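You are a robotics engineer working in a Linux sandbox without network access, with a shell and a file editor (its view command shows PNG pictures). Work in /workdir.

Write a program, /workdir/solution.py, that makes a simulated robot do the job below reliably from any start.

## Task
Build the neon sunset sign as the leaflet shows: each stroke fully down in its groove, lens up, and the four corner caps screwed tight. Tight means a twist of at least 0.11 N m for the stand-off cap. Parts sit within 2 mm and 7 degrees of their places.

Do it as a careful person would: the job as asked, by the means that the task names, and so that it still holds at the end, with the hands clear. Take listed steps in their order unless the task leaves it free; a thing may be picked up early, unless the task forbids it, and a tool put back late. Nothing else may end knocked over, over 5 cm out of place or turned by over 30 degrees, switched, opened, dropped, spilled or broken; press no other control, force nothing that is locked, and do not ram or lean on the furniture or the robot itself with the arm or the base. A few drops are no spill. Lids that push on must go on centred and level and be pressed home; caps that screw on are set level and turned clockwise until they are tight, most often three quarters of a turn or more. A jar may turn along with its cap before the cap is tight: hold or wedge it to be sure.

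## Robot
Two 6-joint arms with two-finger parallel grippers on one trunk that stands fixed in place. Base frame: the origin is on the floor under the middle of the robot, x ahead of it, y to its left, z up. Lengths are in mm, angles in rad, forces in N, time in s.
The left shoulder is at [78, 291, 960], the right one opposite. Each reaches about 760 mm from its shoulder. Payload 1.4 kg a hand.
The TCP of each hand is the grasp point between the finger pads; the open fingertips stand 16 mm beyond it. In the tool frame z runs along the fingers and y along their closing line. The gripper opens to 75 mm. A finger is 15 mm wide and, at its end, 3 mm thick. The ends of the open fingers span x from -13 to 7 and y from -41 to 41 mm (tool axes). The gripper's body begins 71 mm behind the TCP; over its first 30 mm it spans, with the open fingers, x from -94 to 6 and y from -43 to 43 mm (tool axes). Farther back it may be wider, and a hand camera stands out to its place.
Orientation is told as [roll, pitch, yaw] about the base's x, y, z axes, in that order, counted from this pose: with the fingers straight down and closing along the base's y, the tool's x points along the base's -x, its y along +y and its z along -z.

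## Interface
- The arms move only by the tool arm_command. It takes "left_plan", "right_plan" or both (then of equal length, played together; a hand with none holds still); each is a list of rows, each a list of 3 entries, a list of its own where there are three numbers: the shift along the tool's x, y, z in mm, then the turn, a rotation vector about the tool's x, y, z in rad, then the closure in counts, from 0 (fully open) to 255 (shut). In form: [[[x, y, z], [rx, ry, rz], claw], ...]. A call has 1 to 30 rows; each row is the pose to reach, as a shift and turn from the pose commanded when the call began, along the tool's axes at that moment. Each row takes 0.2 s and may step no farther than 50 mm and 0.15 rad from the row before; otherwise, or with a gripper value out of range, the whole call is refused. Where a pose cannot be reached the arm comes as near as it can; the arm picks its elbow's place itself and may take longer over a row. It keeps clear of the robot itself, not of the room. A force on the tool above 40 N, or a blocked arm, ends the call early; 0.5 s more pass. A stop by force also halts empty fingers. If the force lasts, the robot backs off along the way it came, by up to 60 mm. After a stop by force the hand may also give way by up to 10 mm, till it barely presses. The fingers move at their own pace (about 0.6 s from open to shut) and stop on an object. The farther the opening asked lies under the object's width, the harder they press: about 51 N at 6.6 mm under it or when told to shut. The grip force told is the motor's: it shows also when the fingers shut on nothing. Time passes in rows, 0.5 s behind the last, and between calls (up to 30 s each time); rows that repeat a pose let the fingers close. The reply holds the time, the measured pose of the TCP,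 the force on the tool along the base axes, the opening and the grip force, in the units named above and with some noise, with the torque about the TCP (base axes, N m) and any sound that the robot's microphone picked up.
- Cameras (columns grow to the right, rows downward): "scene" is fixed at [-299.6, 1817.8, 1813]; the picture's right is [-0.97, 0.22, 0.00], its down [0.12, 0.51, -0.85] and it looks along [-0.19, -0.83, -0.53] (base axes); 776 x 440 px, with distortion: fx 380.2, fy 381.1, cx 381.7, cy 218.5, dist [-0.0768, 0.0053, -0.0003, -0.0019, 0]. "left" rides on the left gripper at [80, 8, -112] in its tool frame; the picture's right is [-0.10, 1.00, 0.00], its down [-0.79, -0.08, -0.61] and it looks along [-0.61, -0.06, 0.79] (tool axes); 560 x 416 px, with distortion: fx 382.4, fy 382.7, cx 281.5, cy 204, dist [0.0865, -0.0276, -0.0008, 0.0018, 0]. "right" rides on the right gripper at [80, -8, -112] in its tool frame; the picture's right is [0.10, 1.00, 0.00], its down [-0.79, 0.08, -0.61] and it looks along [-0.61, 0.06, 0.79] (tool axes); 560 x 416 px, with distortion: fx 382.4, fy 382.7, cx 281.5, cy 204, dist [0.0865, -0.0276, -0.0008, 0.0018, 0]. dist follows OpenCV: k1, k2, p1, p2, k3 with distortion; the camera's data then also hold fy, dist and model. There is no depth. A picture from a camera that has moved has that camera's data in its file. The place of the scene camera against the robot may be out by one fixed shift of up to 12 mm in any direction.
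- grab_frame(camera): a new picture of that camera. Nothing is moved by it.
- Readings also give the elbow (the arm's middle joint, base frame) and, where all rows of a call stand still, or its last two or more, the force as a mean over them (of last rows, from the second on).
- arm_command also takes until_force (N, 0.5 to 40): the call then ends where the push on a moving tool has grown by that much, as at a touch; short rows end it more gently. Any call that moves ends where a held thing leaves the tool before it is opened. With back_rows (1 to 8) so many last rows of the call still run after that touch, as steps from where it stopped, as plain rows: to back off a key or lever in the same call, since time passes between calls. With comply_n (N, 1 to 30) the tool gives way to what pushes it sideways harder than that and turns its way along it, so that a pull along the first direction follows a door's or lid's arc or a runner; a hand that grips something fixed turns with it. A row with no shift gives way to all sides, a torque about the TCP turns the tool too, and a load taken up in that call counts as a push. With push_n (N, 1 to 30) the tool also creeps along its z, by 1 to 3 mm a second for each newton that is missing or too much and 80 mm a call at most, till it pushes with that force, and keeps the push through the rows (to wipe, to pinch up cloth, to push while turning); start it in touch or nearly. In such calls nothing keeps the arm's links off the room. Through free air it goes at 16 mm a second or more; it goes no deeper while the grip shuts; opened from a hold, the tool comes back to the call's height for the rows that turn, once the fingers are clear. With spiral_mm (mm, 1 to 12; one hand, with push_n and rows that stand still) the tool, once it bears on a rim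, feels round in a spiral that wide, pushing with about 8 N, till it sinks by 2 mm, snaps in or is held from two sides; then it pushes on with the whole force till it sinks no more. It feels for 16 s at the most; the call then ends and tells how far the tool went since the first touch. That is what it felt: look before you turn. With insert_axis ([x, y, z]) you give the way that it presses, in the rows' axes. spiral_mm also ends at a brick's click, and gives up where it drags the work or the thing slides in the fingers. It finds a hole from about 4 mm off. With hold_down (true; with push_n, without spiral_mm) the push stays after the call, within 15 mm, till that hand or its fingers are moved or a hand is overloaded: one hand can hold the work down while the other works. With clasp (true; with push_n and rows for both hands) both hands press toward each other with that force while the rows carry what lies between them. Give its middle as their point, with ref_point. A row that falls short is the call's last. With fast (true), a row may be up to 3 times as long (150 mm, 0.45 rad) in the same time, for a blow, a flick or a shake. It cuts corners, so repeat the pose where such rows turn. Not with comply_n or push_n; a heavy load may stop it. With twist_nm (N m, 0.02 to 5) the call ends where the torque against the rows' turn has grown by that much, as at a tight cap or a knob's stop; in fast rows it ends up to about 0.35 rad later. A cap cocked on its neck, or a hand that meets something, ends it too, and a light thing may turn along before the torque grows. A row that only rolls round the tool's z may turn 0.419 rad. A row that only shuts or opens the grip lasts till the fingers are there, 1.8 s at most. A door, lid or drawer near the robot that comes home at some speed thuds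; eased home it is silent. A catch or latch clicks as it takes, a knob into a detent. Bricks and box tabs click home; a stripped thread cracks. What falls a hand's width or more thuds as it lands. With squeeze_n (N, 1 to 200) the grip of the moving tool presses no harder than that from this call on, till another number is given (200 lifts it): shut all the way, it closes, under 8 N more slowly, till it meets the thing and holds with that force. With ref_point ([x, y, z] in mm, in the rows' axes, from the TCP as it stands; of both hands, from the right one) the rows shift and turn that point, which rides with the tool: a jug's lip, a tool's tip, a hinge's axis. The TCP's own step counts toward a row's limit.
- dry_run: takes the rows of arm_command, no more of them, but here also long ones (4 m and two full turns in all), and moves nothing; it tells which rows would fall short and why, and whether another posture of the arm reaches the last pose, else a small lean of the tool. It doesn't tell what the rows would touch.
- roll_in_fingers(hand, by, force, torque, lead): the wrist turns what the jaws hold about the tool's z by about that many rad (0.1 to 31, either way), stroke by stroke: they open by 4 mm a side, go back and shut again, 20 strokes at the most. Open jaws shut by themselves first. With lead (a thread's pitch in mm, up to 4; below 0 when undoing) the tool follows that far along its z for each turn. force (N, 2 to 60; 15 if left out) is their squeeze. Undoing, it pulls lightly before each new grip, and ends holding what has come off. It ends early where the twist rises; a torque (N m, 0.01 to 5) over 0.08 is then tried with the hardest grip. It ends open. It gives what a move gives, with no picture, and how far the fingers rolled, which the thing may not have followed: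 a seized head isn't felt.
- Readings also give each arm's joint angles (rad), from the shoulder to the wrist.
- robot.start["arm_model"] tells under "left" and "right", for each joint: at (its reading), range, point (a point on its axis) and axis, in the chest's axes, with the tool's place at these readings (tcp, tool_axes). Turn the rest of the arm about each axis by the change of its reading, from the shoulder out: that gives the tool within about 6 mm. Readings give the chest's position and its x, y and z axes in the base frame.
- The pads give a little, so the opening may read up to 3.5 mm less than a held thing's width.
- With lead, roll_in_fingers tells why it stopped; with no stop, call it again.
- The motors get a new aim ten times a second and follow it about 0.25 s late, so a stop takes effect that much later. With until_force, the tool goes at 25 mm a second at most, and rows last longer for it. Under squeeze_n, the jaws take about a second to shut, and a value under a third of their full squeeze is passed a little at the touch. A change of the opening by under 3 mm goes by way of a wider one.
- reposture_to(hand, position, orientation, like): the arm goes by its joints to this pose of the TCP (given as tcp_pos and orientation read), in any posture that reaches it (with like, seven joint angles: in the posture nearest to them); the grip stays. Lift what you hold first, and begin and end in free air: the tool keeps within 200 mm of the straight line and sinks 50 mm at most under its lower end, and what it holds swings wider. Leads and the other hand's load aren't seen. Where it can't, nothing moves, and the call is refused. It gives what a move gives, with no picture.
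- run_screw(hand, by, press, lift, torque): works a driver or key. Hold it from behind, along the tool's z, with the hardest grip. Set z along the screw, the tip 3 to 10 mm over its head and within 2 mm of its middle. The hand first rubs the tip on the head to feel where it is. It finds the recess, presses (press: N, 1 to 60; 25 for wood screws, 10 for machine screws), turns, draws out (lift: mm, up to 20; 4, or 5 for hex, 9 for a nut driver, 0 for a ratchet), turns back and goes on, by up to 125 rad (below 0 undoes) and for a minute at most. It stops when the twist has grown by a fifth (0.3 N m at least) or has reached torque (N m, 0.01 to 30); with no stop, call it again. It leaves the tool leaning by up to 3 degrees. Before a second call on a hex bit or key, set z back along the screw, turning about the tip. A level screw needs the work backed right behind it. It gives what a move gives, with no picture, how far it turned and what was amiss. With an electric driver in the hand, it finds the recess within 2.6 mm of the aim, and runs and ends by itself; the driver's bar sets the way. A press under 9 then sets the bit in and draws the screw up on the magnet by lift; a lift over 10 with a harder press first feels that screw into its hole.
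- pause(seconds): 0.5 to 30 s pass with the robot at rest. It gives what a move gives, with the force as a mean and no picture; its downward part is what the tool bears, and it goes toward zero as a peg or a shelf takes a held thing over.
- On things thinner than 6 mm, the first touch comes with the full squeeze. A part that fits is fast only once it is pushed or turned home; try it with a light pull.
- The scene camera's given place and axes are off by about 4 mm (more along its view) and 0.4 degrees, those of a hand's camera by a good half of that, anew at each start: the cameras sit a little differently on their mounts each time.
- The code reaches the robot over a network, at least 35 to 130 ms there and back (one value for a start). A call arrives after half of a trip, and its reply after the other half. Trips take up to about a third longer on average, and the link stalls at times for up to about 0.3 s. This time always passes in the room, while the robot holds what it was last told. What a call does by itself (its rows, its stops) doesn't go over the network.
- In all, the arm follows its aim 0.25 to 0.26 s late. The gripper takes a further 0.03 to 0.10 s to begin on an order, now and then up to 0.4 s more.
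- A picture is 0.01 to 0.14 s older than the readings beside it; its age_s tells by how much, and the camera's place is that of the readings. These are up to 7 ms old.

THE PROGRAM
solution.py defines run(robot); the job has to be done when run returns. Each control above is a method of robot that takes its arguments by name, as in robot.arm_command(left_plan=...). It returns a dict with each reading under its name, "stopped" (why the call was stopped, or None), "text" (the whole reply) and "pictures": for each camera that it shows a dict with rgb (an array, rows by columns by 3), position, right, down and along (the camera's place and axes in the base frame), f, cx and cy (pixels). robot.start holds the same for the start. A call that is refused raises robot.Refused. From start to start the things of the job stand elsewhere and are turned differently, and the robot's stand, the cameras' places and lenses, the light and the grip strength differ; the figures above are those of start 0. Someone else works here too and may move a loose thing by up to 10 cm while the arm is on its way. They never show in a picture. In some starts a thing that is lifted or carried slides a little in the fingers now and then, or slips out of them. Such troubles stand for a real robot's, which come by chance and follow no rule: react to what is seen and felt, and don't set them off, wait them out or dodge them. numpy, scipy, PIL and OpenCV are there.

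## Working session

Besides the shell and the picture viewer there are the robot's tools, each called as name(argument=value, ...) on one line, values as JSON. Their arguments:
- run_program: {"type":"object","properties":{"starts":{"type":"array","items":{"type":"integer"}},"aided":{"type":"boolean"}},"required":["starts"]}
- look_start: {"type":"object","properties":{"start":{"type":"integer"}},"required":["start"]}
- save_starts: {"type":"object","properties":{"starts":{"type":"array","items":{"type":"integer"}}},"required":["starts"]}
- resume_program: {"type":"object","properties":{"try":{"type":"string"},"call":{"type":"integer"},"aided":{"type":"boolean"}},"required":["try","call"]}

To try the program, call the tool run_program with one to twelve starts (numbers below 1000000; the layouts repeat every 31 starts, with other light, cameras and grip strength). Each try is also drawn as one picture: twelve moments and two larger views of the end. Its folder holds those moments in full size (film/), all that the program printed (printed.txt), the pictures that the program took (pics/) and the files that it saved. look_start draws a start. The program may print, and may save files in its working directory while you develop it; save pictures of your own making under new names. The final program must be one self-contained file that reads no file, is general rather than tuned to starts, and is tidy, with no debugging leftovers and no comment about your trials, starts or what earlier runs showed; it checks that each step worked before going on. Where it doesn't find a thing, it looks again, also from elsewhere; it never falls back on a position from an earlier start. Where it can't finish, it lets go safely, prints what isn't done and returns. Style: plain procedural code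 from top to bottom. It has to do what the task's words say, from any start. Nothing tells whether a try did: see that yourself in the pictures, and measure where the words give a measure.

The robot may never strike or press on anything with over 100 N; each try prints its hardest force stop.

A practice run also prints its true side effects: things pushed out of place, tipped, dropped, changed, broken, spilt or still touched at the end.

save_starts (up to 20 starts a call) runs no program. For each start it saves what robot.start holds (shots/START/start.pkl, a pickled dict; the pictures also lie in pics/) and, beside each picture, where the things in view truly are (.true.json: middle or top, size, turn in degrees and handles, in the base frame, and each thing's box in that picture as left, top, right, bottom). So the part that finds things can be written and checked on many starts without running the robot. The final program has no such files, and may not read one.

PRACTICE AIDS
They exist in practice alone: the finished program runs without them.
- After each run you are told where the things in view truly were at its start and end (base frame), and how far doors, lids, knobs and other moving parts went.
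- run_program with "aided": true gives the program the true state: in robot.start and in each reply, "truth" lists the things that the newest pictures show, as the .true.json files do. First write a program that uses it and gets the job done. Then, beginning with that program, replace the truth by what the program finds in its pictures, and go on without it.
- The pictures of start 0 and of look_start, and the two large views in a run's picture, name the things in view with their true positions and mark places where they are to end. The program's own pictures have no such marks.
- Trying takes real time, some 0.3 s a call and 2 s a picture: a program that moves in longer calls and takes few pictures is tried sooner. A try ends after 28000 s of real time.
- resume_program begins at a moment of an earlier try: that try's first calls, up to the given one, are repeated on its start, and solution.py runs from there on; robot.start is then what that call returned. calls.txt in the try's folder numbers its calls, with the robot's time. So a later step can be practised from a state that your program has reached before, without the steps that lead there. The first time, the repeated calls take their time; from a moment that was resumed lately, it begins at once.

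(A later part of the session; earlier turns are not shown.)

```bash
cd /workdir/dev; cat src/p5_plan.py
```

```text
# ---------------------------------------------------------------- the map of the table

MAP_ORIGIN, MAP_CELL, MAP_SHAPE = np.array([100.0, -800.0]), 2.0, (800, 450)
MAP_POINTS = np.dstack([*np.meshgrid(MAP_ORIGIN[0] + MAP_CELL * np.arange(MAP_SHAPE[1]),
                                     MAP_ORIGIN[1] + MAP_CELL * np.arange(MAP_SHAPE[0])),
                        np.full(MAP_SHAPE, TABLE_Z)])
LEAFLET_HEIGHT, LEAFLET_SLOPE, LEAFLET_DEPTH, CLUTTER_HEIGHT = 265.0, 2.0, 200.0, 45.0
# On the map the arms' plate is higher than it is, since a camera right over it would see nothing.
PLATE = np.float32(np.where((MAP_POINTS[..., 0] < PLATE_FRONT - 40) & (np.abs(MAP_POINTS[..., 1]) < PLATE_HALF_WIDTH),
                            PLATE_TOP + 48, TABLE_Z))


def cells_of(points):
    return (points[..., :2] - MAP_ORIGIN) / MAP_CELL


def disc(radius):
    size = 2 * round(radius / MAP_CELL) + 1
    return cv2.getStructuringElement(cv2.MORPH_ELLIPSE, (size, size))


def board_footprint(board, margin=0.0):
    mask = np.zeros(MAP_SHAPE, np.uint8)
    corners = (BOARD_HALF + margin) * np.sign(STUDS)
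    fill_hull(mask, cells_of(apply(board, np.c_[corners, np.zeros(4)])))
    return mask


def map_table(views):
    """Finds the table's top and what stands on it for good: the leaflet and other clutter."""
    seen, wood, white = np.zeros((3,) + MAP_SHAPE, np.float32)
    for view in views:
        eye, pixels = view['camera'][:3, 3], project(view, MAP_POINTS)
        shown = at_pixels(view['free'], pixels) & (norm(MAP_POINTS[..., :2] - eye[:2]) < 2.2 * (eye[2] - TABLE_Z))
        shown &= (MAP_POINTS - eye) @ view['camera'][:3, 2] > 0
        seen += shown
        # The floor comes near the wood in colour, but is redder.
        redness = log_ratios(view['smooth'])[0] - log_ratios(ARM[view['hand']]['wood'])[0]
        wood += shown & at_pixels(colour_mask(view, 'wood') & (redness < 0.2), pixels)
        white += shown & at_pixels(colour_mask(view, 'white'), pixels)
    _, labels = cv2.connectedComponents(cv2.morphologyEx(np.uint8(wood > seen / 2), cv2.MORPH_OPEN, disc(12)))
    areas, table = np.bincount(labels.ravel()), np.zeros(MAP_SHAPE, np.uint8)
    fill_hull(table, np.argwhere((labels > 0) & (areas[labels] > 0.1 * areas[1:].max(initial=0)))[:, ::-1])
    hidden = np.uint8((seen > 0) & (wood == 0) & (MAP_POINTS[..., 0] > PLATE_FRONT + 50))
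    hidden &= 1 - board_footprint(WORLD['board'], 10)
    hidden = cv2.morphologyEx(cv2.morphologyEx(hidden, cv2.MORPH_CLOSE, disc(3)) & table, cv2.MORPH_OPEN, disc(18))
    heights = np.float32(CLUTTER_HEIGHT * hidden)
    count, labels = cv2.connectedComponents(hidden)
    for label in range(1, count):
        patch = labels == label
        if white[patch].sum() > 0.3 * seen[patch].sum() and patch.any(1).sum() * MAP_CELL > 150:
            behind = MAP_CELL * (np.arange(MAP_SHAPE[1]) - patch.argmax(1)[:, None])
            page = patch.any(1)[:, None] & (behind >= 0) & (behind < LEAFLET_DEPTH)
            heights[page] = np.minimum(20 + LEAFLET_SLOPE * behind[page], LEAFLET_HEIGHT)
    WORLD['fixtures'] = np.maximum(PLATE, TABLE_Z + cv2.dilate(heights, disc(4)))
    WORLD['table'] = table
    WORLD['unseen'] = np.uint8(seen == 0) & table


def draw_thing(heights, kind, T):
    points = apply(T, MESHES[kind])
    corners, top = np.int32(np.rint(cells_of(points) * 16)), float(points[..., 2].max())
    for near, far in zip(corners, corners[1:]):
        cv2.fillConvexPoly(heights, cv2.convexHull(np.vstack([near, far])), top, shift=4)


def draw_board(heights):
    board = WORLD['board']
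    np.maximum(heights, BOARD_Z * board_footprint(board, 1), out=heights)
    for groove in WORLD['filled']:
        draw_thing(heights, GROOVES[groove][0], board @ seat_of(groove))
    for stud, place in enumerate(STUDS):
        radius, top = (CAP_RADIUS, CAP_HEIGHT + 4) if stud in WORLD['capped'] else (STUD_RADIUS, STUD_HEIGHT)
        cell = np.rint(cells_of(apply(board, [*place, 0]))).astype(int)
        cv2.circle(heights, cell.tolist(), round(radius / MAP_CELL), BOARD_Z + top, -1)


def things_but(*left_out):
    return [thing for thing in WORLD['things'] if not any(thing is other for other in left_out)]


def height_maps(things=None, with_board=True):
    """The heights of what stands on the table: as they are, and widened for coarse checks."""
    heights = WORLD['fixtures'].copy()
    if with_board:
        draw_board(heights)
    for thing in WORLD['things'] if things is None else things:
        draw_thing(heights, thing['kind'], thing['pose'])
    return heights, cv2.dilate(heights, disc(8))


def box_points(low, high, spacing):
    """Points on the surface of a box."""
    runs = [np.linspace(a, b, max(2, math.ceil((b - a) / spacing) + 1)) for a, b in zip(low, high)]
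    grid = np.stack(np.meshgrid(*runs, indexing='ij'), -1).reshape(-1, 3)
    return grid[(np.isclose(grid, low) | np.isclose(grid, high)).any(1)]


def hand_points(hand, width):
    """Points on the hand at this opening: close together on the fingers' ends, sparse elsewhere."""
    def sections(levels, spacing):
        points = []
        for z in levels:
            front, back, thick = (np.interp(-z, -FINGER[:, 0], FINGER[:, k]) for k in (1, 2, 3))
            points += [(x, side * (width / 2 + y), z) for x in np.linspace(back, front, int((front - back) / spacing) + 2)
                       for y in (0, thick + 1) for side in (1, -1)]
        return np.array(points)

    y = 8 * SIDE[hand]
    return sections((16, 12, 7, 1, -6), 5), np.vstack([
        sections((-25, -45, -65), 25), box_points((-94, -50, -105), (8, 50, -71), 25),
        box_points((-80, -36, -200), (-8, 36, -130), 36), box_points((75, y - 13, -134), (100, y + 13, -108), 13),
        [(30, y, -110), (55, y, -112)]])


def clearance(maps, poses, points):
    """How high the hand stays, at the least, over all that is under it at these poses."""
    gaps = []
    for heights, cloud, margin in zip(maps, points, (0, 4)):
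        places = cloud @ np.swapaxes(poses[..., :3, :3], -1, -2) + poses[..., None, :3, 3]
        cells = np.rint(cells_of(places)).astype(int)
        under = heights[np.clip(cells[..., 1], 0, MAP_SHAPE[0] - 1), np.clip(cells[..., 0], 0, MAP_SHAPE[1] - 1)]
        gaps.append((places[..., 2] - under).min(-1) - margin)
    return np.minimum(*gaps)


# ---------------------------------------------------------------- getting about

CARRY_Z = 816.0


def within_reach(hand, T):
    """The pose T, drawn toward the shoulder and leant as far as is needed to reach it."""
    T = in_reach(hand, T, STRAIGHTEST_ELBOW + 0.01)
    joints = readings_for(hand, T)
    allowed = np.clip(joints, JOINT_LOW + 0.03, JOINT_HIGH - 0.03)
    return T if np.array_equal(joints, allowed) else true_pose(hand, allowed)


def aloft(hand, T, level=CARRY_Z):
    """The pose T with the fingertips raised to at least this level."""
    return within_reach(hand, raised(T, max(0.0, level - apply(T, TIP)[2])))


def drawn_in(hand, T, distance):
    outward = (T[:3, 3] - SHOULDER[hand]) * [1, 1, 0]
    return shifted(T, -unit(outward) * np.clip(norm(outward) - 330, 0, distance))


def travel(hand, goal, claw=None):
    """Goes up, over and down to the goal, round the leaflet if that is in the way."""
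    maps, (fine, coarse), held = height_maps(), hand_points(hand, 40), ARM[hand]['held']
    if held:
        fine = np.vstack([fine, apply(held['grip'], MESHES[held['kind']][::2, ::5].reshape(-1, 3))])
    wide = cv2.dilate(maps[1], disc(18))
    start, end = aloft(hand, aim(hand)), aloft(hand, goal)
    if ARM[hand]['adrift'] or claw not in (None, ARM[hand]['claw']) and apply(tool(hand), TIP)[2] < BOARD_Z:
        drive(hand, [start])
        anchor(hand)
    ways = []
    for back, lift in ((0, 0), (0, 30), (60, 0), (130, 10), (220, 30)):
        stops = [start] + [within_reach(hand, raised(drawn_in(hand, T, back), lift)) for T in (start, end)
                           if back or lift] + [end]
        path = np.array([start] + [T for A, B in zip(stops, stops[1:]) for T in swing(hand, A, B)])
        path = np.array([within_reach(hand, T) for T in path])
        poses = np.concatenate([path, (path[1:] + path[:-1]) / 2])
        risk = (np.clip(12 - clearance((wide, wide), poses, (fine, coarse)), 0, 30).sum()
                + 20 * np.clip(8 - clearance(maps, poses, (fine, coarse)), 0, 30).sum())
        ways.append((risk + 15 * len(ways), len(ways), list(path)))
        if min(ways)[0] < 15 * len(ways):
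            break
    path = min(ways)[2]
    if elbow_at(hand, np.array(path + [goal])).min() < SWINGING_ELBOW:
        path = path[:1] + eased(path)
    return drive(hand, path + [blend(end, goal, share) for share in (0.4, 0.8, 1)], claw)


def mirrored_pose(hand, x, y, z, heading, tilt):
    """A pose of the left hand, with its angles in degrees, or its mirror image for the right hand."""
    return tool_pose((x, y * SIDE[hand], z), math.radians(heading) * SIDE[hand], math.radians(tilt))


def park(hand):
    rest = mirrored_pose(hand, 232, 380, 930, 25, 5)
    return norm((tool(hand) - rest)[:3, 3]) < 30 or travel(hand, rest)


def view_pose(hand, point, distance, roll=0, tilt=0, side=0, maps=None):
    """A pose from which the camera sees this point well, or None; angles are in degrees."""
    heading = math.atan2(point[1] - SHOULDER[hand][1], point[0] - SHOULDER[hand][0])
    for lean in np.radians(tilt + np.array([0, 10, -10, 20, -20, 30])):
        T = pose(turn=(0, 0, heading)) @ pose(turn=(0, -lean, 0)) @ pose(turn=(math.radians(side), 0, 0))
        T[:3, :3] = T[:3, :3] @ pose(turn=(0, 0, math.radians(roll)))[:3, :3] @ FINGERS_DOWN
        sight = T[:3, :3] @ [-math.sin(0.45), 0, math.cos(0.45)]
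        T = shifted(T, np.array(point) - sight * distance - T[:3, :3] @ MOUNT[hand][:3, 3])
        if ease(hand, T) > 0.03 and clearance(maps or height_maps(), T, hand_points(hand, 40)) > 15:
            return T
    return None


# ---------------------------------------------------------------- grasps

TILTS = np.radians([-32, -24, -16, -8, 0, 8, 15, 22, 29, 35, 41, 46, 50])
GRIP_HEIGHT = 5.2
PICK_ROOM, RELEASE_ROOM = 11.0, 6.0
# Closing jaws turn a stroke that lies askew between them: degrees, added opening and cost.
SKEWS = [(0, 0, 0), (22, 10, 2.0), (-22, 10, 2.0), (42, 22, 4.0), (-42, 22, 4.0)]
# The cost of doing that with fingers that lean far: they are likely to push the stroke away.
LAST_RESORT = 60.0


def hold_at(place, yaw, tilt, past=0.0):
    """The TCP's pose for holding a thing whose foot is at this place; leaning fingers may reach past it."""
    tip = (past * math.sin(tilt), 0, GRIP_HEIGHT + 5.5 * abs(math.sin(tilt)))
    return tool_pose(apply(flat_pose(*place, yaw), tip), yaw, tilt)


def grasp_table(kind):
    """All grasps of an upright thing: the TCP's poses in its frame, their places, widths and costs."""
    if kind == 'cap':
        holds = [((0, 0), yaw, 2 * CAP_RADIUS, 0) for yaw in np.radians(np.arange(0, 180, 15))]
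    else:
        length = line_length(kind)
        distances = length / 2 + 6 * np.arange(-int((length / 2 - 7) / 6), int((length / 2 - 7) / 6) + 1)
        places, tangents = along_line(kind, distances)
        bends = norm(along_line(kind, distances + 6)[1] - along_line(kind, distances - 6)[1])
        off_middle = norm(places - MESHES[kind][:, 5, :2].mean(0))
        holds = [(place, math.atan2(tangent[1], tangent[0]), 8.0, off / 25 + bend)
                 for place, tangent, bend, off in zip(places, tangents, bends, off_middle - off_middle.min()) if bend < 0.38]
        if kind == 'ray':
            holds.append(((0, 0), math.pi / 2, length - 1, 1.0))
    # A cap that is caught short of its middle would be squeezed out.
    past = 5.0 if kind == 'cap' else 0.0
    grasps = [(hold_at((*place, 0), yaw + flip, tilt, past), (*place, 0), width, cost + ((tilt - 0.1) / 0.55) ** 2)
              for place, yaw, width, cost in holds for flip in (0, math.pi) for tilt in TILTS]
    return dict(zip(('pose', 'place', 'width', 'cost'), map(np.array, zip(*grasps))))


def fallen_table(width, length, place, height):
    """The grasps of a fallen thing, across its width or from foot to top, with the costs of turning it upright from each."""
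    turning = {(1, -32): 0.0, (1, -28): 1.5, (-1, 46): 2.0, (-1, 50): 2.5}
    grasps = [(hold_at(place, side * math.pi / 2, math.radians(tilt)), width, tilt, turning.get((side, tilt), np.inf))
              for side in (1, -1) for tilt in (-28, *np.rint(np.degrees(TILTS)))]
    grasps += [(hold_at((0, 0, height), yaw, tilt), length, math.degrees(tilt), np.inf) for yaw in (0, math.pi) for tilt in TILTS]
    poses, widths, tilts, righting = map(np.array, zip(*grasps))
    return {'pose': poses, 'place': np.zeros((len(poses), 3)), 'width': widths, 'righting': righting,
            'cost': (tilts / 45) ** 2 + 2 * (widths < width)}


GRASPS = {**{kind: grasp_table(kind) for kind in KINDS},
          'fallen ray': fallen_table(line_length('ray') - 1, STROKE_HEIGHT, (0, 1, -2.8), -3.6),
          'fallen cap': fallen_table(2 * CAP_RADIUS, CAP_HEIGHT, (0, 1, -0.8), 1.5)}


def reach_costs(hand, poses):
    """How awkward these poses are for an arm; inf where it can't reach them."""
    slack = ease(hand, poses)
    return np.where(slack > 0, 0.12 / (np.maximum(slack, 0) + 0.05), np.inf)


def pose_costs(hand, poses, openings, maps):
    """The costs of having the hand at these poses with these openings; inf where it can't be."""
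    costs = reach_costs(hand, poses)
    for opening in np.unique(openings):
        chosen = np.isfinite(costs) & (openings == opening)
        if chosen.any():
            fits = clearance(maps, poses[chosen], hand_points(hand, opening)) > 1
            roomy = clearance(maps, poses[chosen], hand_points(hand, opening + 6)) > 1
            costs[chosen] += np.where(fits, 0.6 * ~roomy, np.inf)
    return costs


def new_thing(kind, T, askew=False):
    """A loose thing; one that may not stand level is askew, and troubles mark grasps that failed."""
    return {'kind': kind, 'pose': T, 'askew': askew, 'moves': 0,
            'troubles': {hand: np.zeros(len(GRASPS[kind]['cost'])) for hand in HANDS}}


def blame(thing, hand, grasp):
    """Makes a grasp, and those like it, less likely to be chosen again."""
    axes = GRASPS[thing['kind']]['pose'][:, :3, :3]
    thing['troubles'][hand] += 1.5 * np.exp(-((axes - axes[grasp]) ** 2).sum((1, 2)) / 0.3)
    thing['troubles'][hand][grasp] += 1.5


def skewed(kind, grasp, degrees):
    return turned(GRASPS[kind]['pose'][grasp], (0, 0, math.radians(degrees)), GRASPS[kind]['place'][grasp])


def pick_costs(hand, thing, maps):
    """For each grasp the cost of picking a thing up with it, and the number of the skew it takes."""
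    table, costs = GRASPS[thing['kind']], []
    risks = np.where(table['width'] > 8, np.inf, LAST_RESORT * (table['pose'][:, 2, 2] > -0.8))
    for degrees, wider, extra in SKEWS:
        holds = np.array([skewed(thing['kind'], grasp, degrees) for grasp in range(len(table['pose']))])
        costs.append(table['cost'] + thing['troubles'][hand] + (extra + risks if degrees else 0)
                     + pose_costs(hand, thing['pose'] @ holds, table['width'] + PICK_ROOM + wider, maps))
        if np.isfinite(costs[0]).any():
            break
    return np.min(costs, 0), np.argmin(costs, 0)


# ---------------------------------------------------------------- ways into the grooves

# A stroke goes in with one corner of an end first: its pitch and roll for that, and their cost.
LEAD_TILTS = [(math.radians(9), math.radians(14), 0.0), (math.radians(6), math.radians(7), 1.5)]
FOOT_HALF_WIDTH = PROFILE[0, 0]


def leads_of(kind):
    """The ends that can go in first, as frames with x out of the stroke, each with the side that dips."""
    line, leads = MESHES[kind][:, 5, :2], []
    for end, before in ((0, 1), (-1, -2)):
        frame = flat_pose(*line[end], 0, math.atan2(*(line[end] - line[before])[::-1]))
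        rest = apply(inverse(frame), MESHES[kind][:, 5] * [1, 1, 0])
        leads += [{'frame': frame, 'side': side} for side in (1, -1)
                  if (-rest @ [0.16, 0.25 * side, 0] >= 0.11 * norm(rest) - 0.01).all()]
    return leads


LEADS = {kind: leads_of(kind) for kind in LINES}


def led_in(way, place, share=1.0, yaw=0.0):
    """A stroke's pose on its way into a groove, with its lead at a place counted from the groove's mouth."""
    turn = share * np.array([-way['side'] * way['roll'], way['pitch'], 0])
    lift = GROOVE_DEPTH + FOOT_HALF_WIDTH * abs(turn[0])
    return (WORLD['board'] @ way['seat'] @ way['frame'] @ pose(np.add(place, (0, 0, lift)), (0, 0, yaw))
            @ pose(turn=turn) @ inverse(way['frame']))


def ways_into(groove):
    kind, seat = GROOVES[groove][0], seat_of(groove)
    seats = [seat, seat @ pose(turn=(0, 0, math.pi))] if kind in REVERSIBLE else [seat]
    return [dict(lead, seat=seat, pitch=pitch, roll=roll, cost=cost)
            for seat in seats for lead in LEADS[kind] for pitch, roll, cost in LEAD_TILTS]


def pressing_costs(hand, poses, openings, maps):
    """As pose_costs; an arm that is nearly straight has no feeling, and a camera that is low has no view."""
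    lowness = np.arccos(-(poses @ MOUNT[hand])[..., 2, 2])
    return (pose_costs(hand, poses, openings, maps) + 12 * np.maximum(1.0 - elbow_at(hand, poses), 0)
            + 12 * np.maximum(lowness - 1.2, 0))


def way_costs(hand, groove, grasps, maps):
    """The costs of each way into a groove (rows) with each of these grasps (columns)."""
    table, costs = GRASPS[GROOVES[groove][0]], []
    holds, widths = table['pose'][grasps], table['width'][grasps]
    for way in ways_into(groove):
        level = pressing_costs(hand, led_in(way, (0, 0, -2), 0) @ holds, widths + RELEASE_ROOM, maps)
        tilted = pressing_costs(hand, led_in(way, (-3, 0, 0)) @ holds, widths + 4, maps)
        lever = norm((holds @ [*TIP, 1])[:, :2] - way['frame'][:2, 3])
        costs.append(way['cost'] + np.maximum(level, tilted) + lever / 40)
    return np.array(costs)


def groove_costs(hand, groove, maps):
    """For each grasp, the cost of setting a stroke into its groove with it."""
    return way_costs(hand, groove, slice(None), maps).min(0)


# ---------------------------------------------------------------- ways onto the studs

CAP_OPENING = 2 * CAP_RADIUS + 8


def stud_place(stud):
    return apply(WORLD['board'], [*STUDS[stud], 0])


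def turning_hold(stud, heading, tilt):
    return hold_at(stud_place(stud) + [0, 0, 0.8], heading, tilt)


def turning_way(hands, stud, maps):
    """The hand, tilt, middle heading and sweep that turn a stud's cap with the arm bent and at rest; or None."""
    ways = []
    for hand, tilt in product(hands, TILTS[TILTS >= 0]):
        yaws = math.atan2(*(stud_place(stud) - SHOULDER[hand])[1::-1]) + np.radians(np.arange(-120, 121, 4))
        poses = np.array([turning_hold(stud, yaw, tilt) for yaw in yaws])
        fine = (ease(hand, poses) > 0.04) & (clearance(maps, poses, hand_points(hand, CAP_OPENING)) > 1)
        joints, bends = readings_for(hand, poses), elbow_at(hand, poses)
        for elbow, risk in ((1.0, 0), (0.85, 0.7), (0.72, 1.5), (0.5, 8)):
            edges = np.nonzero(np.diff(np.r_[0, fine & (bends > elbow), 0]))[0]
            for first, end in zip(edges[::2], edges[1::2]):
                spare = max(0, end - first - 37) // 2
                arc = slice(first + spare, end - spare)
                sweep, stir = np.ptp(yaws[arc]), np.abs(np.diff(joints[arc, :3], axis=0)).sum()
                if sweep > 0.3:
                    ways.append({'hand': hand, 'tilt': tilt, 'middle': yaws[arc].mean(), 'sweep': sweep,
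                                 'cost': (4 + 6 * stir) / sweep + risk})
    return min(ways, key=lambda way: way['cost'], default=None)


def heading_of(T):
    """The heading that a tool with a level closing line leans along."""
    return np.arctan2(-T[..., 0, 1], T[..., 1, 1])


def stud_costs(hand, stud, maps):
    """For each grasp, the cost of setting a cap onto a stud with it."""
    table, way = GRASPS['cap'], turning_way([hand], stud, maps)
    if way is None:
        return np.full(len(table['cost']), np.inf)
    caps = np.array([flat_pose(*stud_place(stud) + [0, 0, 5], way['middle'] - own) for own in heading_of(table['pose'])])
    return pressing_costs(hand, caps @ table['pose'], table['width'] + RELEASE_ROOM, maps) + 1


# ---------------------------------------------------------------- plans

def free_places(kind, maps, avoid=None):
    """Poses at which a thing can be set down on the open table, and how cramped each one is."""
    free = WORLD['table'] & (1 - WORLD['unseen']) & np.uint8(maps[0] <= TABLE_Z)
    room = MAP_CELL * cv2.distanceTransform(free if avoid is None else free & (1 - avoid), cv2.DIST_L2, 5)
    spots = MAP_POINTS[::12, ::12][(room[::12, ::12] > 12) & (MAP_POINTS[::12, ::12, 0] > PLATE_FRONT + 80)]
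    spots = spots[np.argsort(np.max([norm(spots - SHOULDER[hand]) for hand in HANDS], 0))][:260]
    poses = np.array([flat_pose(*spot, yaw) for spot in spots for yaw in np.radians(range(0, 360, 20))]).reshape(-1, 4, 4)
    outline = MESHES[kind][:, [1, 5, 9, 13] if kind.endswith('cap') else [1, 5, 9]].reshape(-1, 3)
    cells = np.rint(cells_of(outline @ np.swapaxes(poses[:, :3, :3], 1, 2) + poses[:, None, :3, 3])).astype(int)
    least = room[np.clip(cells[..., 1], 0, MAP_SHAPE[0] - 1), np.clip(cells[..., 0], 0, MAP_SHAPE[1] - 1)].min(1)
    return poses[least > 20], 25 / np.minimum(least[least > 20], 45)


def best_legs(kind, places, costs, maps=None):
    """For each place the cheapest of both hands' best grasps, in all and at each tilt: costs, hands and grasps."""
    table, legs = GRASPS[kind], []
    for hand in HANDS:
        order = np.argsort(costs[hand])
        for grasp in np.union1d(order[:12], order[np.unique(table['pose'][order, 2, 0].round(2), return_index=True)[1]]):
            if np.isfinite(costs[hand][grasp]):
                poses = places @ table['pose'][grasp]
                there = (reach_costs(hand, poses) if maps is None else
                         pose_costs(hand, poses, np.full(len(poses), table['width'][grasp] + PICK_ROOM), maps))
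                legs.append((costs[hand][grasp] + there, hand, grasp))
    if not legs:
        return np.full(len(places), np.inf), None, None
    totals, hands, grasps = map(np.array, zip(*legs))
    return totals.min(0), hands[totals.argmin(0)], grasps[totals.argmin(0)]


def any_grasp(kind):
    return {hand: GRASPS[kind]['cost'] for hand in HANDS}


def staging_plan(thing, first, second, avoid=None):
    """The best place on the table between a first and a second grasp, by their costs for each hand."""
    kind, maps = thing['kind'], height_maps(things_but(thing))
    places, cramped = free_places(kind, maps, avoid)
    if not len(places):
        return None
    rough = cramped + sum(best_legs(kind, places, costs)[0] for costs in (first, second))
    chosen = np.argsort(rough)[:300]
    there, hands, grasps = best_legs(kind, places[chosen], first, maps)
    onward = best_legs(kind, places[chosen], second, maps)[0]
    best = np.argmin(cramped[chosen] + there + onward)
    if not np.isfinite(there[best] + onward[best]):
        return None
    return {'cost': there[best] + onward[best], 'onward': onward[best], 'hand': str(hands[best]),
            'grasp': grasps[best], 'place': places[chosen[best]]}


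def plan_for(things, finish):
    """The next move for one of these things: to its goal, or to a place from where it can get there."""
    kind, maps, plans, picks = things[0]['kind'], height_maps(), [], []
    for thing in things:
        picks.append({hand: pick_costs(hand, thing, maps) for hand in HANDS})
        for hand, (costs, skews) in picks[-1].items():
            total = costs + finish[hand] + (np.inf if thing['askew'] else 0)
            plans.append({'cost': total.min(), 'thing': thing, 'hand': hand, 'grasp': total.argmin(),
                          'skew': skews[total.argmin()]})
    best = min(plans, key=lambda plan: plan['cost'])
    onward = {hand: finish[hand] + GRASPS[kind]['cost'] for hand in HANDS}
    least = min(costs.min() for costs in onward.values())
    if best['cost'] < least + 3.5 + 3 * best['thing']['moves']:
        return best
    staged = []
    for thing, pick in zip(things, picks):
        first = {hand: pick[hand][0] for hand in HANDS}
        plan = staging_plan(thing, first, onward)
        # Where one place on the way isn't enough, any place will do from which the thing is easy to take.
        if plan is None and not np.isfinite(best['cost']) and np.isfinite(least) and thing['moves'] < 3:
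            plan = staging_plan(thing, {hand: first[hand] + 20 for hand in HANDS}, any_grasp(kind))
        if plan and plan['onward'] < best['cost'] - 2:
            staged.append(dict(plan, thing=thing, skew=pick[plan['hand']][1][plan['grasp']]))
    return min(staged, key=lambda plan: plan['cost'], default=best if np.isfinite(best['cost']) else None)
```

```bash
cd /workdir/dev; cat src/p6_survey.py src/p7_a_look.py src/p8_main.py src/dbg.py
```

```text
# ---------------------------------------------------------------- the survey

# Place, heading and tilt of the left hand for views of the whole table; the right hand mirrors them.
SURVEY = [(228, 335, 975, 60, 10), (228, 280, 945, 40, -10), (228, 445, 945, -20, 0), (228, 335, 945, -40, 0),
          (170, 170, 945, -50, 10), (315, 140, 955, -32, 10), (422, 108, 945, -28, 14), (468, 225, 975, 0, 20),
          (420, 335, 975, 20, 20), (420, 335, 975, 60, 10)]
KIT = {**{kind: sum(groove[0] == kind for groove in GROOVES) for kind in LINES}, 'cap': len(STUDS)}
# Distance, roll, tilt, sideways lean and the place looked at, for the calibration's views of the board.
BOARD_VIEWS = [(280, -85, 25, 0, 0, 40), (200, -45, 15, -15, -40, 60), (200, 0, 35, 0, 30, -40),
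               (220, 20, -5, 0, -60, 70), (270, 45, 25, 15, 0, 0), (220, 90, 20, 0, 0, 60), (180, -15, 10, 0, -40, 90)]


def begin(robot):
    WORLD.clear()
    WORLD.update(robot=robot, board=flat_pose(-900, 0, BOARD_Z, 0), filled=set(), capped=set(), tight=set(),
                 things=[], fixtures=PLATE, searches=0)
    for hand in HANDS:
        ARM[hand] = {'errors': np.zeros(len(ERROR_SPREAD)), 'sights': [], 'claw': 0, 'held': None, 'stop': '',
                     'adrift': False, 'swinging': False, 'wood': np.array([166.0, 138.0, 99.0])}
        if hand in robot.start['pictures']:
            learn_wood(hand, robot.start['pictures'][hand]['rgb'])
    take_readings(robot.start)
    for hand in HANDS:
        ARM[hand]['aim'] = ARM[hand]['read']


def refreshed(view):
    """The view with its camera's pose by the newest calibration."""
    view['camera'] = true_pose(view['hand'], view['joints']) @ true_mount(view['hand'])
    view['free'] = free_of_hand(view)
    return view


def board_known():
    return WORLD['board'][0, 3] > 0


def sight_board(view):
    """Looks for the board in a view, and adds what is seen of it to the calibration."""
    board = WORLD['board']
    if board_known():
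        fit = search_board(refreshed(view), board[:2, 3], 60, yaw_of(board) + np.radians(np.arange(-15, 16, 3)))
    else:
        fit = search_board(refreshed(view), (500, 0), 270, np.radians(np.arange(0, 360, 4)))
    if fit and fit['hits'] > (80 if board_known() else 150):
        if not board_known():
            WORLD['board'] = levelled(view['camera'] @ fit['relative'], BOARD_Z)
        record_board(view, fit)
        calibrate()
    log('board', view['hand'], fit and (fit['hits'], round(fit['share'], 2)), WORLD['board'][:2, 3])  #DBG


def levelled(T, level):
    return flat_pose(T[0, 3], T[1, 3], level, yaw_of(T))


def off_board(view):
    """A test for places on the table that the board doesn't hide in this view."""
    def test(place):
        seen = apply(inverse(WORLD['board']), on_level(view, project(view, place), BOARD_Z)[0])
        return (np.abs(seen[:2]) > BOARD_HALF).any()
    return test


def on_open_table(place):
    cell = np.rint(cells_of(place)).astype(int)
    return at_pixels(WORLD['table'], cell) and not at_pixels(WORLD['fixtures'] > TABLE_Z + 42, cell)


def sightings(views):
    """The loose things in these views; each as a list of its sightings, the best one first."""
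    def line_of(fit):
        return apply(fit['pose'], MESHES[fit['kind']].mean(1))[:, :2]

    fits, groups = [], []
    for view in views:
        beside_board = off_board(view)
        for fit in find_things(view, KINDS, where=lambda place: on_open_table(place) and beside_board(place)):
            fits.append(dict(fit, view=view))
    for fit in sorted(fits, key=lambda fit: -fit['score']):
        same = [group for group in groups if group[0]['kind'] == fit['kind']]
        group = next((group for group in same if norm((group[0]['pose'] - fit['pose'])[:2, 3]) < 22), None)
        if group:
            group.append(fit)
        elif (fit['score'] > 0.5 and len(same) < KIT[fit['kind']]
              and all(norm(line_of(fit)[:, None] - line_of(other)).min() > 9 for other, *_ in groups)):
            groups.append([fit])
    return groups


def survey():
    """Finds the board, calibrates both arms on it, and finds all that lies on the table; False without a board."""
    views = []
    for hand in HANDS:
        park(hand)
    for hand in HANDS:
        for spot in SURVEY:
            travel(hand, mirrored_pose(hand, *spot), SHUT)
            views.append(look(hand))
            if spot[1] < 200:
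                sight_board(views[-1])
        for distance, roll, tilt, side, x, y in BOARD_VIEWS if board_known() else []:
            s = SIDE[hand]
            T = view_pose(hand, WORLD['board'][:3, 3] + [x, y * s, 0], distance, roll * s, tilt, side * s)
            if T is not None and travel(hand, T):
                views.append(look(hand))
                sight_board(views[-1])
        park(hand)
    if not board_known():
        return False
    map_table([refreshed(view) for view in views])
    groups = sightings(views)
    marks = []
    for number, group in enumerate(groups):
        for fit in group:
            if fit['score'] > 0.62 and fit['sight'] > 0.9:
                view, middle = fit['view'], apply(fit['pose'], [0, 0, CAP_HEIGHT if fit['kind'] == 'cap' else 8])
                marks.append({'hand': view['hand'], 'joints': view['joints'], 'thing': number,
                              'line': apply(inverse(view['camera']), middle), 'height': middle[2]})
    calibrate(marks)
    WORLD['things'] = [new_thing(group[0]['kind'], levelled(group[0]['pose'], TABLE_Z)) for group in groups]
    log('things', sorted((g[0]['kind'], g[0]['pose'][:2, 3].round().tolist(), round(float(g[0]['score']), 2), len(g)) for g in groups))  #DBG
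    log('errors', *[ARM[h]['errors'] / ERROR_SPREAD for h in HANDS])  #DBG
    return True

# ---------------------------------------------------------------- looking again

MOST_SEARCHES = 14


def known(kind):
    return [thing for thing in WORLD['things'] if thing['kind'] == kind]


def forget(thing):
    WORLD['things'] = things_but(thing)


def nearer_hand(point):
    return min(HANDS, key=lambda hand: norm(point - SHOULDER[hand]))


def visit(hand, T):
    """A view from this pose, with the other arm out of the way."""
    park(OTHER[hand])
    travel(hand, T, SHUT)
    return look(hand)


def views_of(point, distance, first=None):
    """Views of a point, one after the other, from ever other sides."""
    first = first or nearer_hand(point)
    for hand, roll, tilt in ((first, 0, 0), (first, 60, 10), (OTHER[first], 0, 10), (first, -60, 10)):
        T = view_pose(hand, point, distance, roll * SIDE[hand], tilt)
        if T is not None:
            yield visit(hand, T)


def close_views(hand, T, degrees):
    """Close views of a thing at the pose T from about these directions in its frame, then from farther off."""
    maps, poses = height_maps(), []
    for off in np.radians([0, 25, -25, 50, -50]):
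        for yaw in yaw_of(T) + np.radians(degrees) + off:
            for tilt in np.radians([15, 25, 33]):
                at = tool_pose(T[:3, 3] + [-12 * math.cos(yaw), -12 * math.sin(yaw), 62], yaw, tilt)
                if ease(hand, at) > 0.03 and clearance(maps, at, hand_points(hand, 50)) > 15:
                    poses.append((3 * abs(off) + norm(turn_of(inverse(tool(hand)) @ at)), yaw, at))
                    break
    while poses:
        _, yaw, at = min(poses, key=lambda entry: entry[0])
        poses = [entry for entry in poses if abs(wrap(entry[1] - yaw)) > 0.6]
        park(OTHER[hand])
        travel(hand, at, claw_for(50))
        yield look(hand)
    yield from views_of(T[:3, 3], 220)


def loose_pixels(view):
    """The free pixels less those of the strokes and caps that are in place."""
    board, mask = WORLD['board'], view['free'].copy()
    for groove in WORLD['filled']:
        mask[silhouette(view, GROOVES[groove][0], board @ seat_of(groove), 3) > 0] = 0
    for stud in WORLD['capped']:
        mask[silhouette(view, 'cap', pose(stud_place(stud) + [0, 0, 2]), 5) > 0] = 0
    return mask


def without_grooves(view, mask):
    """A mask less the empty grooves, whose floors look like white strokes."""
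    mask = mask.copy()
    for groove, (kind, *_) in enumerate(GROOVES):
        pixels = project(view, apply(WORLD['board'] @ seat_of(groove), MESHES[kind][:, [1, 9]] + [0, 0, 1]))
        if groove not in WORLD['filled'] and at_pixels(view['free'], pixels).any():
            cv2.polylines(mask, [np.int32(pixels[:, 0]), np.int32(pixels[:, 1])], False, 0, 3)
            cv2.fillPoly(mask, [np.int32(np.vstack([pixels[:, 0], pixels[::-1, 1]]))], 0)
    return mask


def inspect_cap(thing):
    """Looks at a cap from several sides, and tells it as it stands, or as it lies with its hole at one end."""
    upright, lying, rounds, for_flip = thing['pose'], thing['pose'], [], 0.0
    middle = box_points((-4, 0, CAP_RADIUS - 4), (4, 0, CAP_RADIUS + 4), 0.5)
    for _, view in zip(range(4), close_views(nearer_hand(lying[:3, 3]), lying, range(0, 360, 90))):
        points, fit = shine_near(view, upright, CAP_HEIGHT), lying_cap_fit(view, lying)
        if points is not None and fit:
            upright, lying = pose((*points.mean(0)[:2], upright[2, 3])), fit['pose']
            rounds.append(roundness(points))
            facing = unit((view['camera'] - lying)[:3, 3]) @ lying[:3, 1]
            face = project(view, apply(lying, middle + [0, np.sign(facing) * CAP_HEIGHT / 2, 0]))
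            for_flip += facing * (abs(facing) > 0.35) * (min(at_pixels(colour_mask(view, 'white'), face).mean(), 0.3) - 0.12)
            log('  inspect', rounds[-1], fit['share'], facing, at_pixels(colour_mask(view, 'white'), face).mean(), lying[:3, 3], math.degrees(yaw_of(lying)), true_near(lying[:3, 3]))  #DBG
        if len(rounds) == 2 and min(rounds) > 0.935:
            break
    if rounds and np.mean(rounds) < 0.913:
        return new_thing('fallen cap', lying @ flat_pose(0, 0, 0, math.pi * (for_flip > 0)), thing['askew'])
    return new_thing('cap', upright, thing['askew'])


def take_in(view, kind):
    """Notes a thing of this kind that the view shows and that isn't known yet; True if there is one."""
    mask, beside_board = loose_pixels(view), off_board(view)
    loose = dict(view, free=without_grooves(view, mask) if COLOUR_OF[kind] == 'white' else mask)
    kinds = [other for other, colour in COLOUR_OF.items() if colour == COLOUR_OF[kind]]
    wanted = [other for other in kinds if other.split()[-1] == kind.split()[-1]]
    fits = (find_things(loose, kinds, TABLE_Z, lambda place: on_open_table(place) and beside_board(place))
            + find_things(loose, kinds, BOARD_Z, lambda place: not beside_board(place)))
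    log('  take_in', kind, [(f['kind'], f['pose'][:3, 3].round().tolist(), round(float(f['score']), 2)) for f in fits])  #DBG
    new = [fit for fit in fits if fit['kind'] in wanted and fit['score'] > 0.42
           and all(norm((fit['pose'] - thing['pose'])[:2, 3]) > 13 for other in wanted for thing in known(other))]
    if new:
        fit = max(new, key=lambda fit: fit['score'])
        on_board = fit['pose'][2, 3] > TABLE_Z + 15
        thing = new_thing(fit['kind'], levelled(fit['pose'], BOARD_Z if on_board else TABLE_Z), on_board)
        WORLD['things'].append(inspect_cap(thing) if 'cap' in wanted else thing)
    return bool(new)


def search(kind, near):
    """Looks for a missing thing, first near a place and then all over the table."""
    log('SEARCH', kind, near)  #DBG
    if any(take_in(view, kind) for view in views_of(near, 270)):
        return True
    WORLD['searches'] += 1
    if WORLD['searches'] > MOST_SEARCHES:
        return False
    locate_board()
    aside = (0, 0, 0, 9 * (WORLD['searches'] % 3 - 1), 0)
    poses = [(hand, within_reach(hand, mirrored_pose(hand, *np.add(spot, aside)))) for hand in HANDS for spot in SURVEY]
    poses.sort(key=lambda entry: (entry[0] != nearer_hand(near), norm(entry[1][:2, 3] - near[:2]) // 150))
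    return any(take_in(visit(hand, T), kind) for hand, T in poses)


def see_board(view, near, hidden=0):
    """Measures where the board lies as this hand sees it in this posture; False if it isn't seen."""
    board, about = WORLD['board'], pose((near[0], near[1], BOARD_Z))
    view = dict(view, free=view['free'] & (1 - hidden))
    fit = fit_board(view, inverse(view['camera']) @ board,
                    stiffness=stiffness_about(board, about, (3, 3, 1.0, 0.004, 0.004, 0.02)))
    if fit:  #DBG
        d = inverse(about) @ view['camera'] @ fit['relative'] @ inverse(board) @ about  #DBG
        log('  board', d[:3, 3], np.degrees(turn_of(d)), fit['hits'], fit['share'])  #DBG
    if not fit or fit['hits'] < 30 or fit['share'] < 0.52:
        return False
    WORLD['board'] = view['camera'] @ fit['relative']
    return True


def see_stud(view, stud):
    """Shifts the board's place so that a bare stud is where it shows, bright on the dark board."""
    T, run = WORLD['board'] @ pose((*STUDS[stud], 0)), np.arange(-24, 25) / 4
    body, about = (silhouette(view, 'stud', T, margin) for margin in (0, 4))
    ground = np.zeros(body.shape, np.uint8)
    fill_hull(ground, project(view, apply(WORLD['board'], np.c_[(BOARD_HALF - 4) * np.sign(STUDS), np.zeros(4)])))
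    ground &= view['free'] & (1 - held_pixels(view))
    shifts = np.dstack([*np.meshgrid(run, run), np.zeros((len(run),) * 2)]).reshape(-1, 3)
    middle = apply(T, (0, 0, STUD_HEIGHT / 2))
    moves = project(view, middle + shifts) - project(view, middle)
    pixels, inside = np.argwhere(about)[:, ::-1], body[about > 0] > 0
    dark = at_pixels(ground, pixels)
    if dark.sum() < 50:
        return
    shade = view['smooth'][..., :2].sum(2)
    bright = np.float32(ground * (np.clip(5 * (shade / np.median(shade[about & ground > 0][~inside[dark]]) - 1.1), 0, 1) - 0.5))
    scores = sample(bright, pixels + moves[:, None]) @ (2.0 * inside - 1) / (0.5 * len(pixels))
    log('  stud', stud, shifts[scores.argmax()] @ WORLD['board'][:3, :3], scores.max())  #DBG
    if scores.max() > 0.45:
        WORLD['board'] = shifted(WORLD['board'], shifts[scores.argmax()])


def locate_board(hand=None):
    """Finds the board anew, from views of the whole of it; False if it isn't found."""
    board = WORLD['board']
    for count, view in enumerate(views_of(board[:3, 3], 280, hand)):
        view = dict(view, free=view['free'] & (1 - held_pixels(view)))
        fit = search_board(view, board[:2, 3], 135, yaw_of(board) + np.radians(np.arange(-45, 46, 3)) * (1 + count // 2))
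        T = fit and view['camera'] @ fit['relative']
        log('  locate', fit and (fit['hits'], round(float(fit['share']), 2), T[:3, 3].round(1).tolist(), round(math.degrees(yaw_of(T)), 1), round(lean_of(T), 1)), true_board())  #DBG
        if fit and fit['hits'] > 130 and abs(T[2, 3] - BOARD_Z) < 8 and lean_of(T) < 3:
            WORLD['board'] = levelled(T, BOARD_Z)
            return True
    return False


# ---------------------------------------------------------------- the job

def rake_in_far_things():
    """While the jib is still loose, draws in what is out of the hands' reach."""
    for _ in range(10):
        far = [thing for thing in WORLD['things'] if not can_pick(thing, height_maps([thing]))]
        if not far or not (any(clear_round(thing) or rake(thing) for thing in far) or arrange_board()):
            return


def mend_strokes():
    """Checks all strokes that are in, and sets those in again that have come up."""
    for groove in unseated_grooves():
        note_unseated(groove)
        build_stroke(groove)


def build_sign():
    """Does the leaflet's steps in their order, and ends at the first one that can't be done."""
    if not survey():
        return
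    arrange_board()
    for groove, (kind, *_) in enumerate(GROOVES):
        log('GROOVE', groove, kind)  #DBG
        if kind == 'jib':
            rake_in_far_things()
        if not build_stroke(groove):
            log('FAILED', groove)  #DBG
            continue  #DBG
            return
    mend_strokes()
    arrange_board()
    for stud in sorted(range(len(STUDS)), key=lambda stud: -stud_place(stud)[0]):
        log('STUD', stud)  #DBG
        build_cap(stud)
    mend_strokes()


def hands_clear():
    for hand in HANDS:
        if holding(hand):
            set_aside(hand)
        park(hand)


def run(robot):
    begin(robot)
    try:  #DBG
        work(robot)  #DBG
    finally:  #DBG
        dump()  #DBG
def work(robot):  #DBG
    for step in (build_sign, hands_clear):
        try:
            step()
        except robot.Refused as refusal:
            print('The robot refused a move:', refusal)
    undone = [f'{kind} (step {groove + 1})' for groove, (kind, *_) in enumerate(GROOVES) if groove not in WORLD['filled']]
    undone += [f'cap {stud + 1}' for stud in range(len(STUDS)) if stud not in WORLD['tight']]
    print('Not done: ' + ', '.join(undone) if undone else 'The sign is built.')

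import pickle, time, copy  #DBG
VIEWS = []  #DBG
TRACE = []  #DBG
def log(*a):  #DBG
    line = ' '.join(str(x) for x in ['[%.0f c%d v%d]' % (WORLD.get('time', 0), WORLD.get('calls', 0), len(VIEWS) - 1)] + [np.round(x, 2).tolist() if isinstance(x, (np.ndarray, float, np.floating)) else x for x in a])  #DBG
    open('log.txt', 'a').write(line + '\n')  #DBG
def trace(tag, reply, plans):  #DBG
    TRACE.append((tag, {k: v for k, v in reply.items() if k not in ('pictures', 'truth')}, {h: ARM[h]['aim'].copy() for h in HANDS}))  #DBG
    WORLD['calls'] = WORLD.get('calls', 0) + 1  #DBG
    extra = [l for l in reply['text'].split('\n') if l and not l.startswith(('left_', 'right_', 'chest', 't:', 'stops so far')) and 'joints allow' not in l]  #DBG
    if extra: log('TEXT', *extra)  #DBG
def snapshot():  #DBG
    return copy.deepcopy(dict(arm={h: dict(ARM[h], held=ARM[h]['held'] and dict(ARM[h]['held'], view=None)) for h in HANDS}, world={k: v for k, v in WORLD.items() if k not in ('robot', 'table', 'unseen', 'fixtures', 'misses', 'reply', 'truth', 'views')}))  #DBG
def keep_view(view, picture):  #DBG
    WORLD['calls'] = WORLD.get('calls', 0) + 1  #DBG
    view['n'] = len(VIEWS)  #DBG
    s = snapshot()  #DBG
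    for h in HANDS: s['arm'][h]['sights'] = [0] * len(s['arm'][h]['sights'])  #DBG
    VIEWS.append(dict(hand=view['hand'], joints=view['joints'], width=view['width'], picture={k: v for k, v in picture.items() if k != 'rgb'}, state=s, truth=WORLD.get('truth')))  #DBG
def dump():  #DBG
    pickle.dump(dict(views=VIEWS, trace=TRACE, arm={h: dict(ARM[h], held=None) for h in HANDS}, world={k: v for k, v in WORLD.items() if k not in ('robot', 'views')}), open('dump.pkl', 'wb'))  #DBG
def off_seat(T, groove, board=None):  #DBG
    d = inverse((WORLD['board'] if board is None else board) @ seat_of(groove)) @ T  #DBG
    if d[0, 0] < 0: d = pose(turn=(0, 0, math.pi)) @ d  #DBG
    return np.r_[d[:3, 3], np.degrees(turn_of(d))]  #DBG
def true_near(place):  #DBG
    things = [t for t in WORLD.get('truth') or [] if 'board' not in t['name']]  #DBG
    t = min(things, key=lambda t: norm(np.array(t['centre']) - place), default=None)  #DBG
    return t and (t['name'], t['centre'], t.get('yaw'), t.get('tilt'), t.get('foot_top_z'))  #DBG
def true_board():  #DBG
    return [(t['centre'][:2], t['yaw']) for t in WORLD.get('truth') or [] if 'board' in t['name']]  #DBG
```

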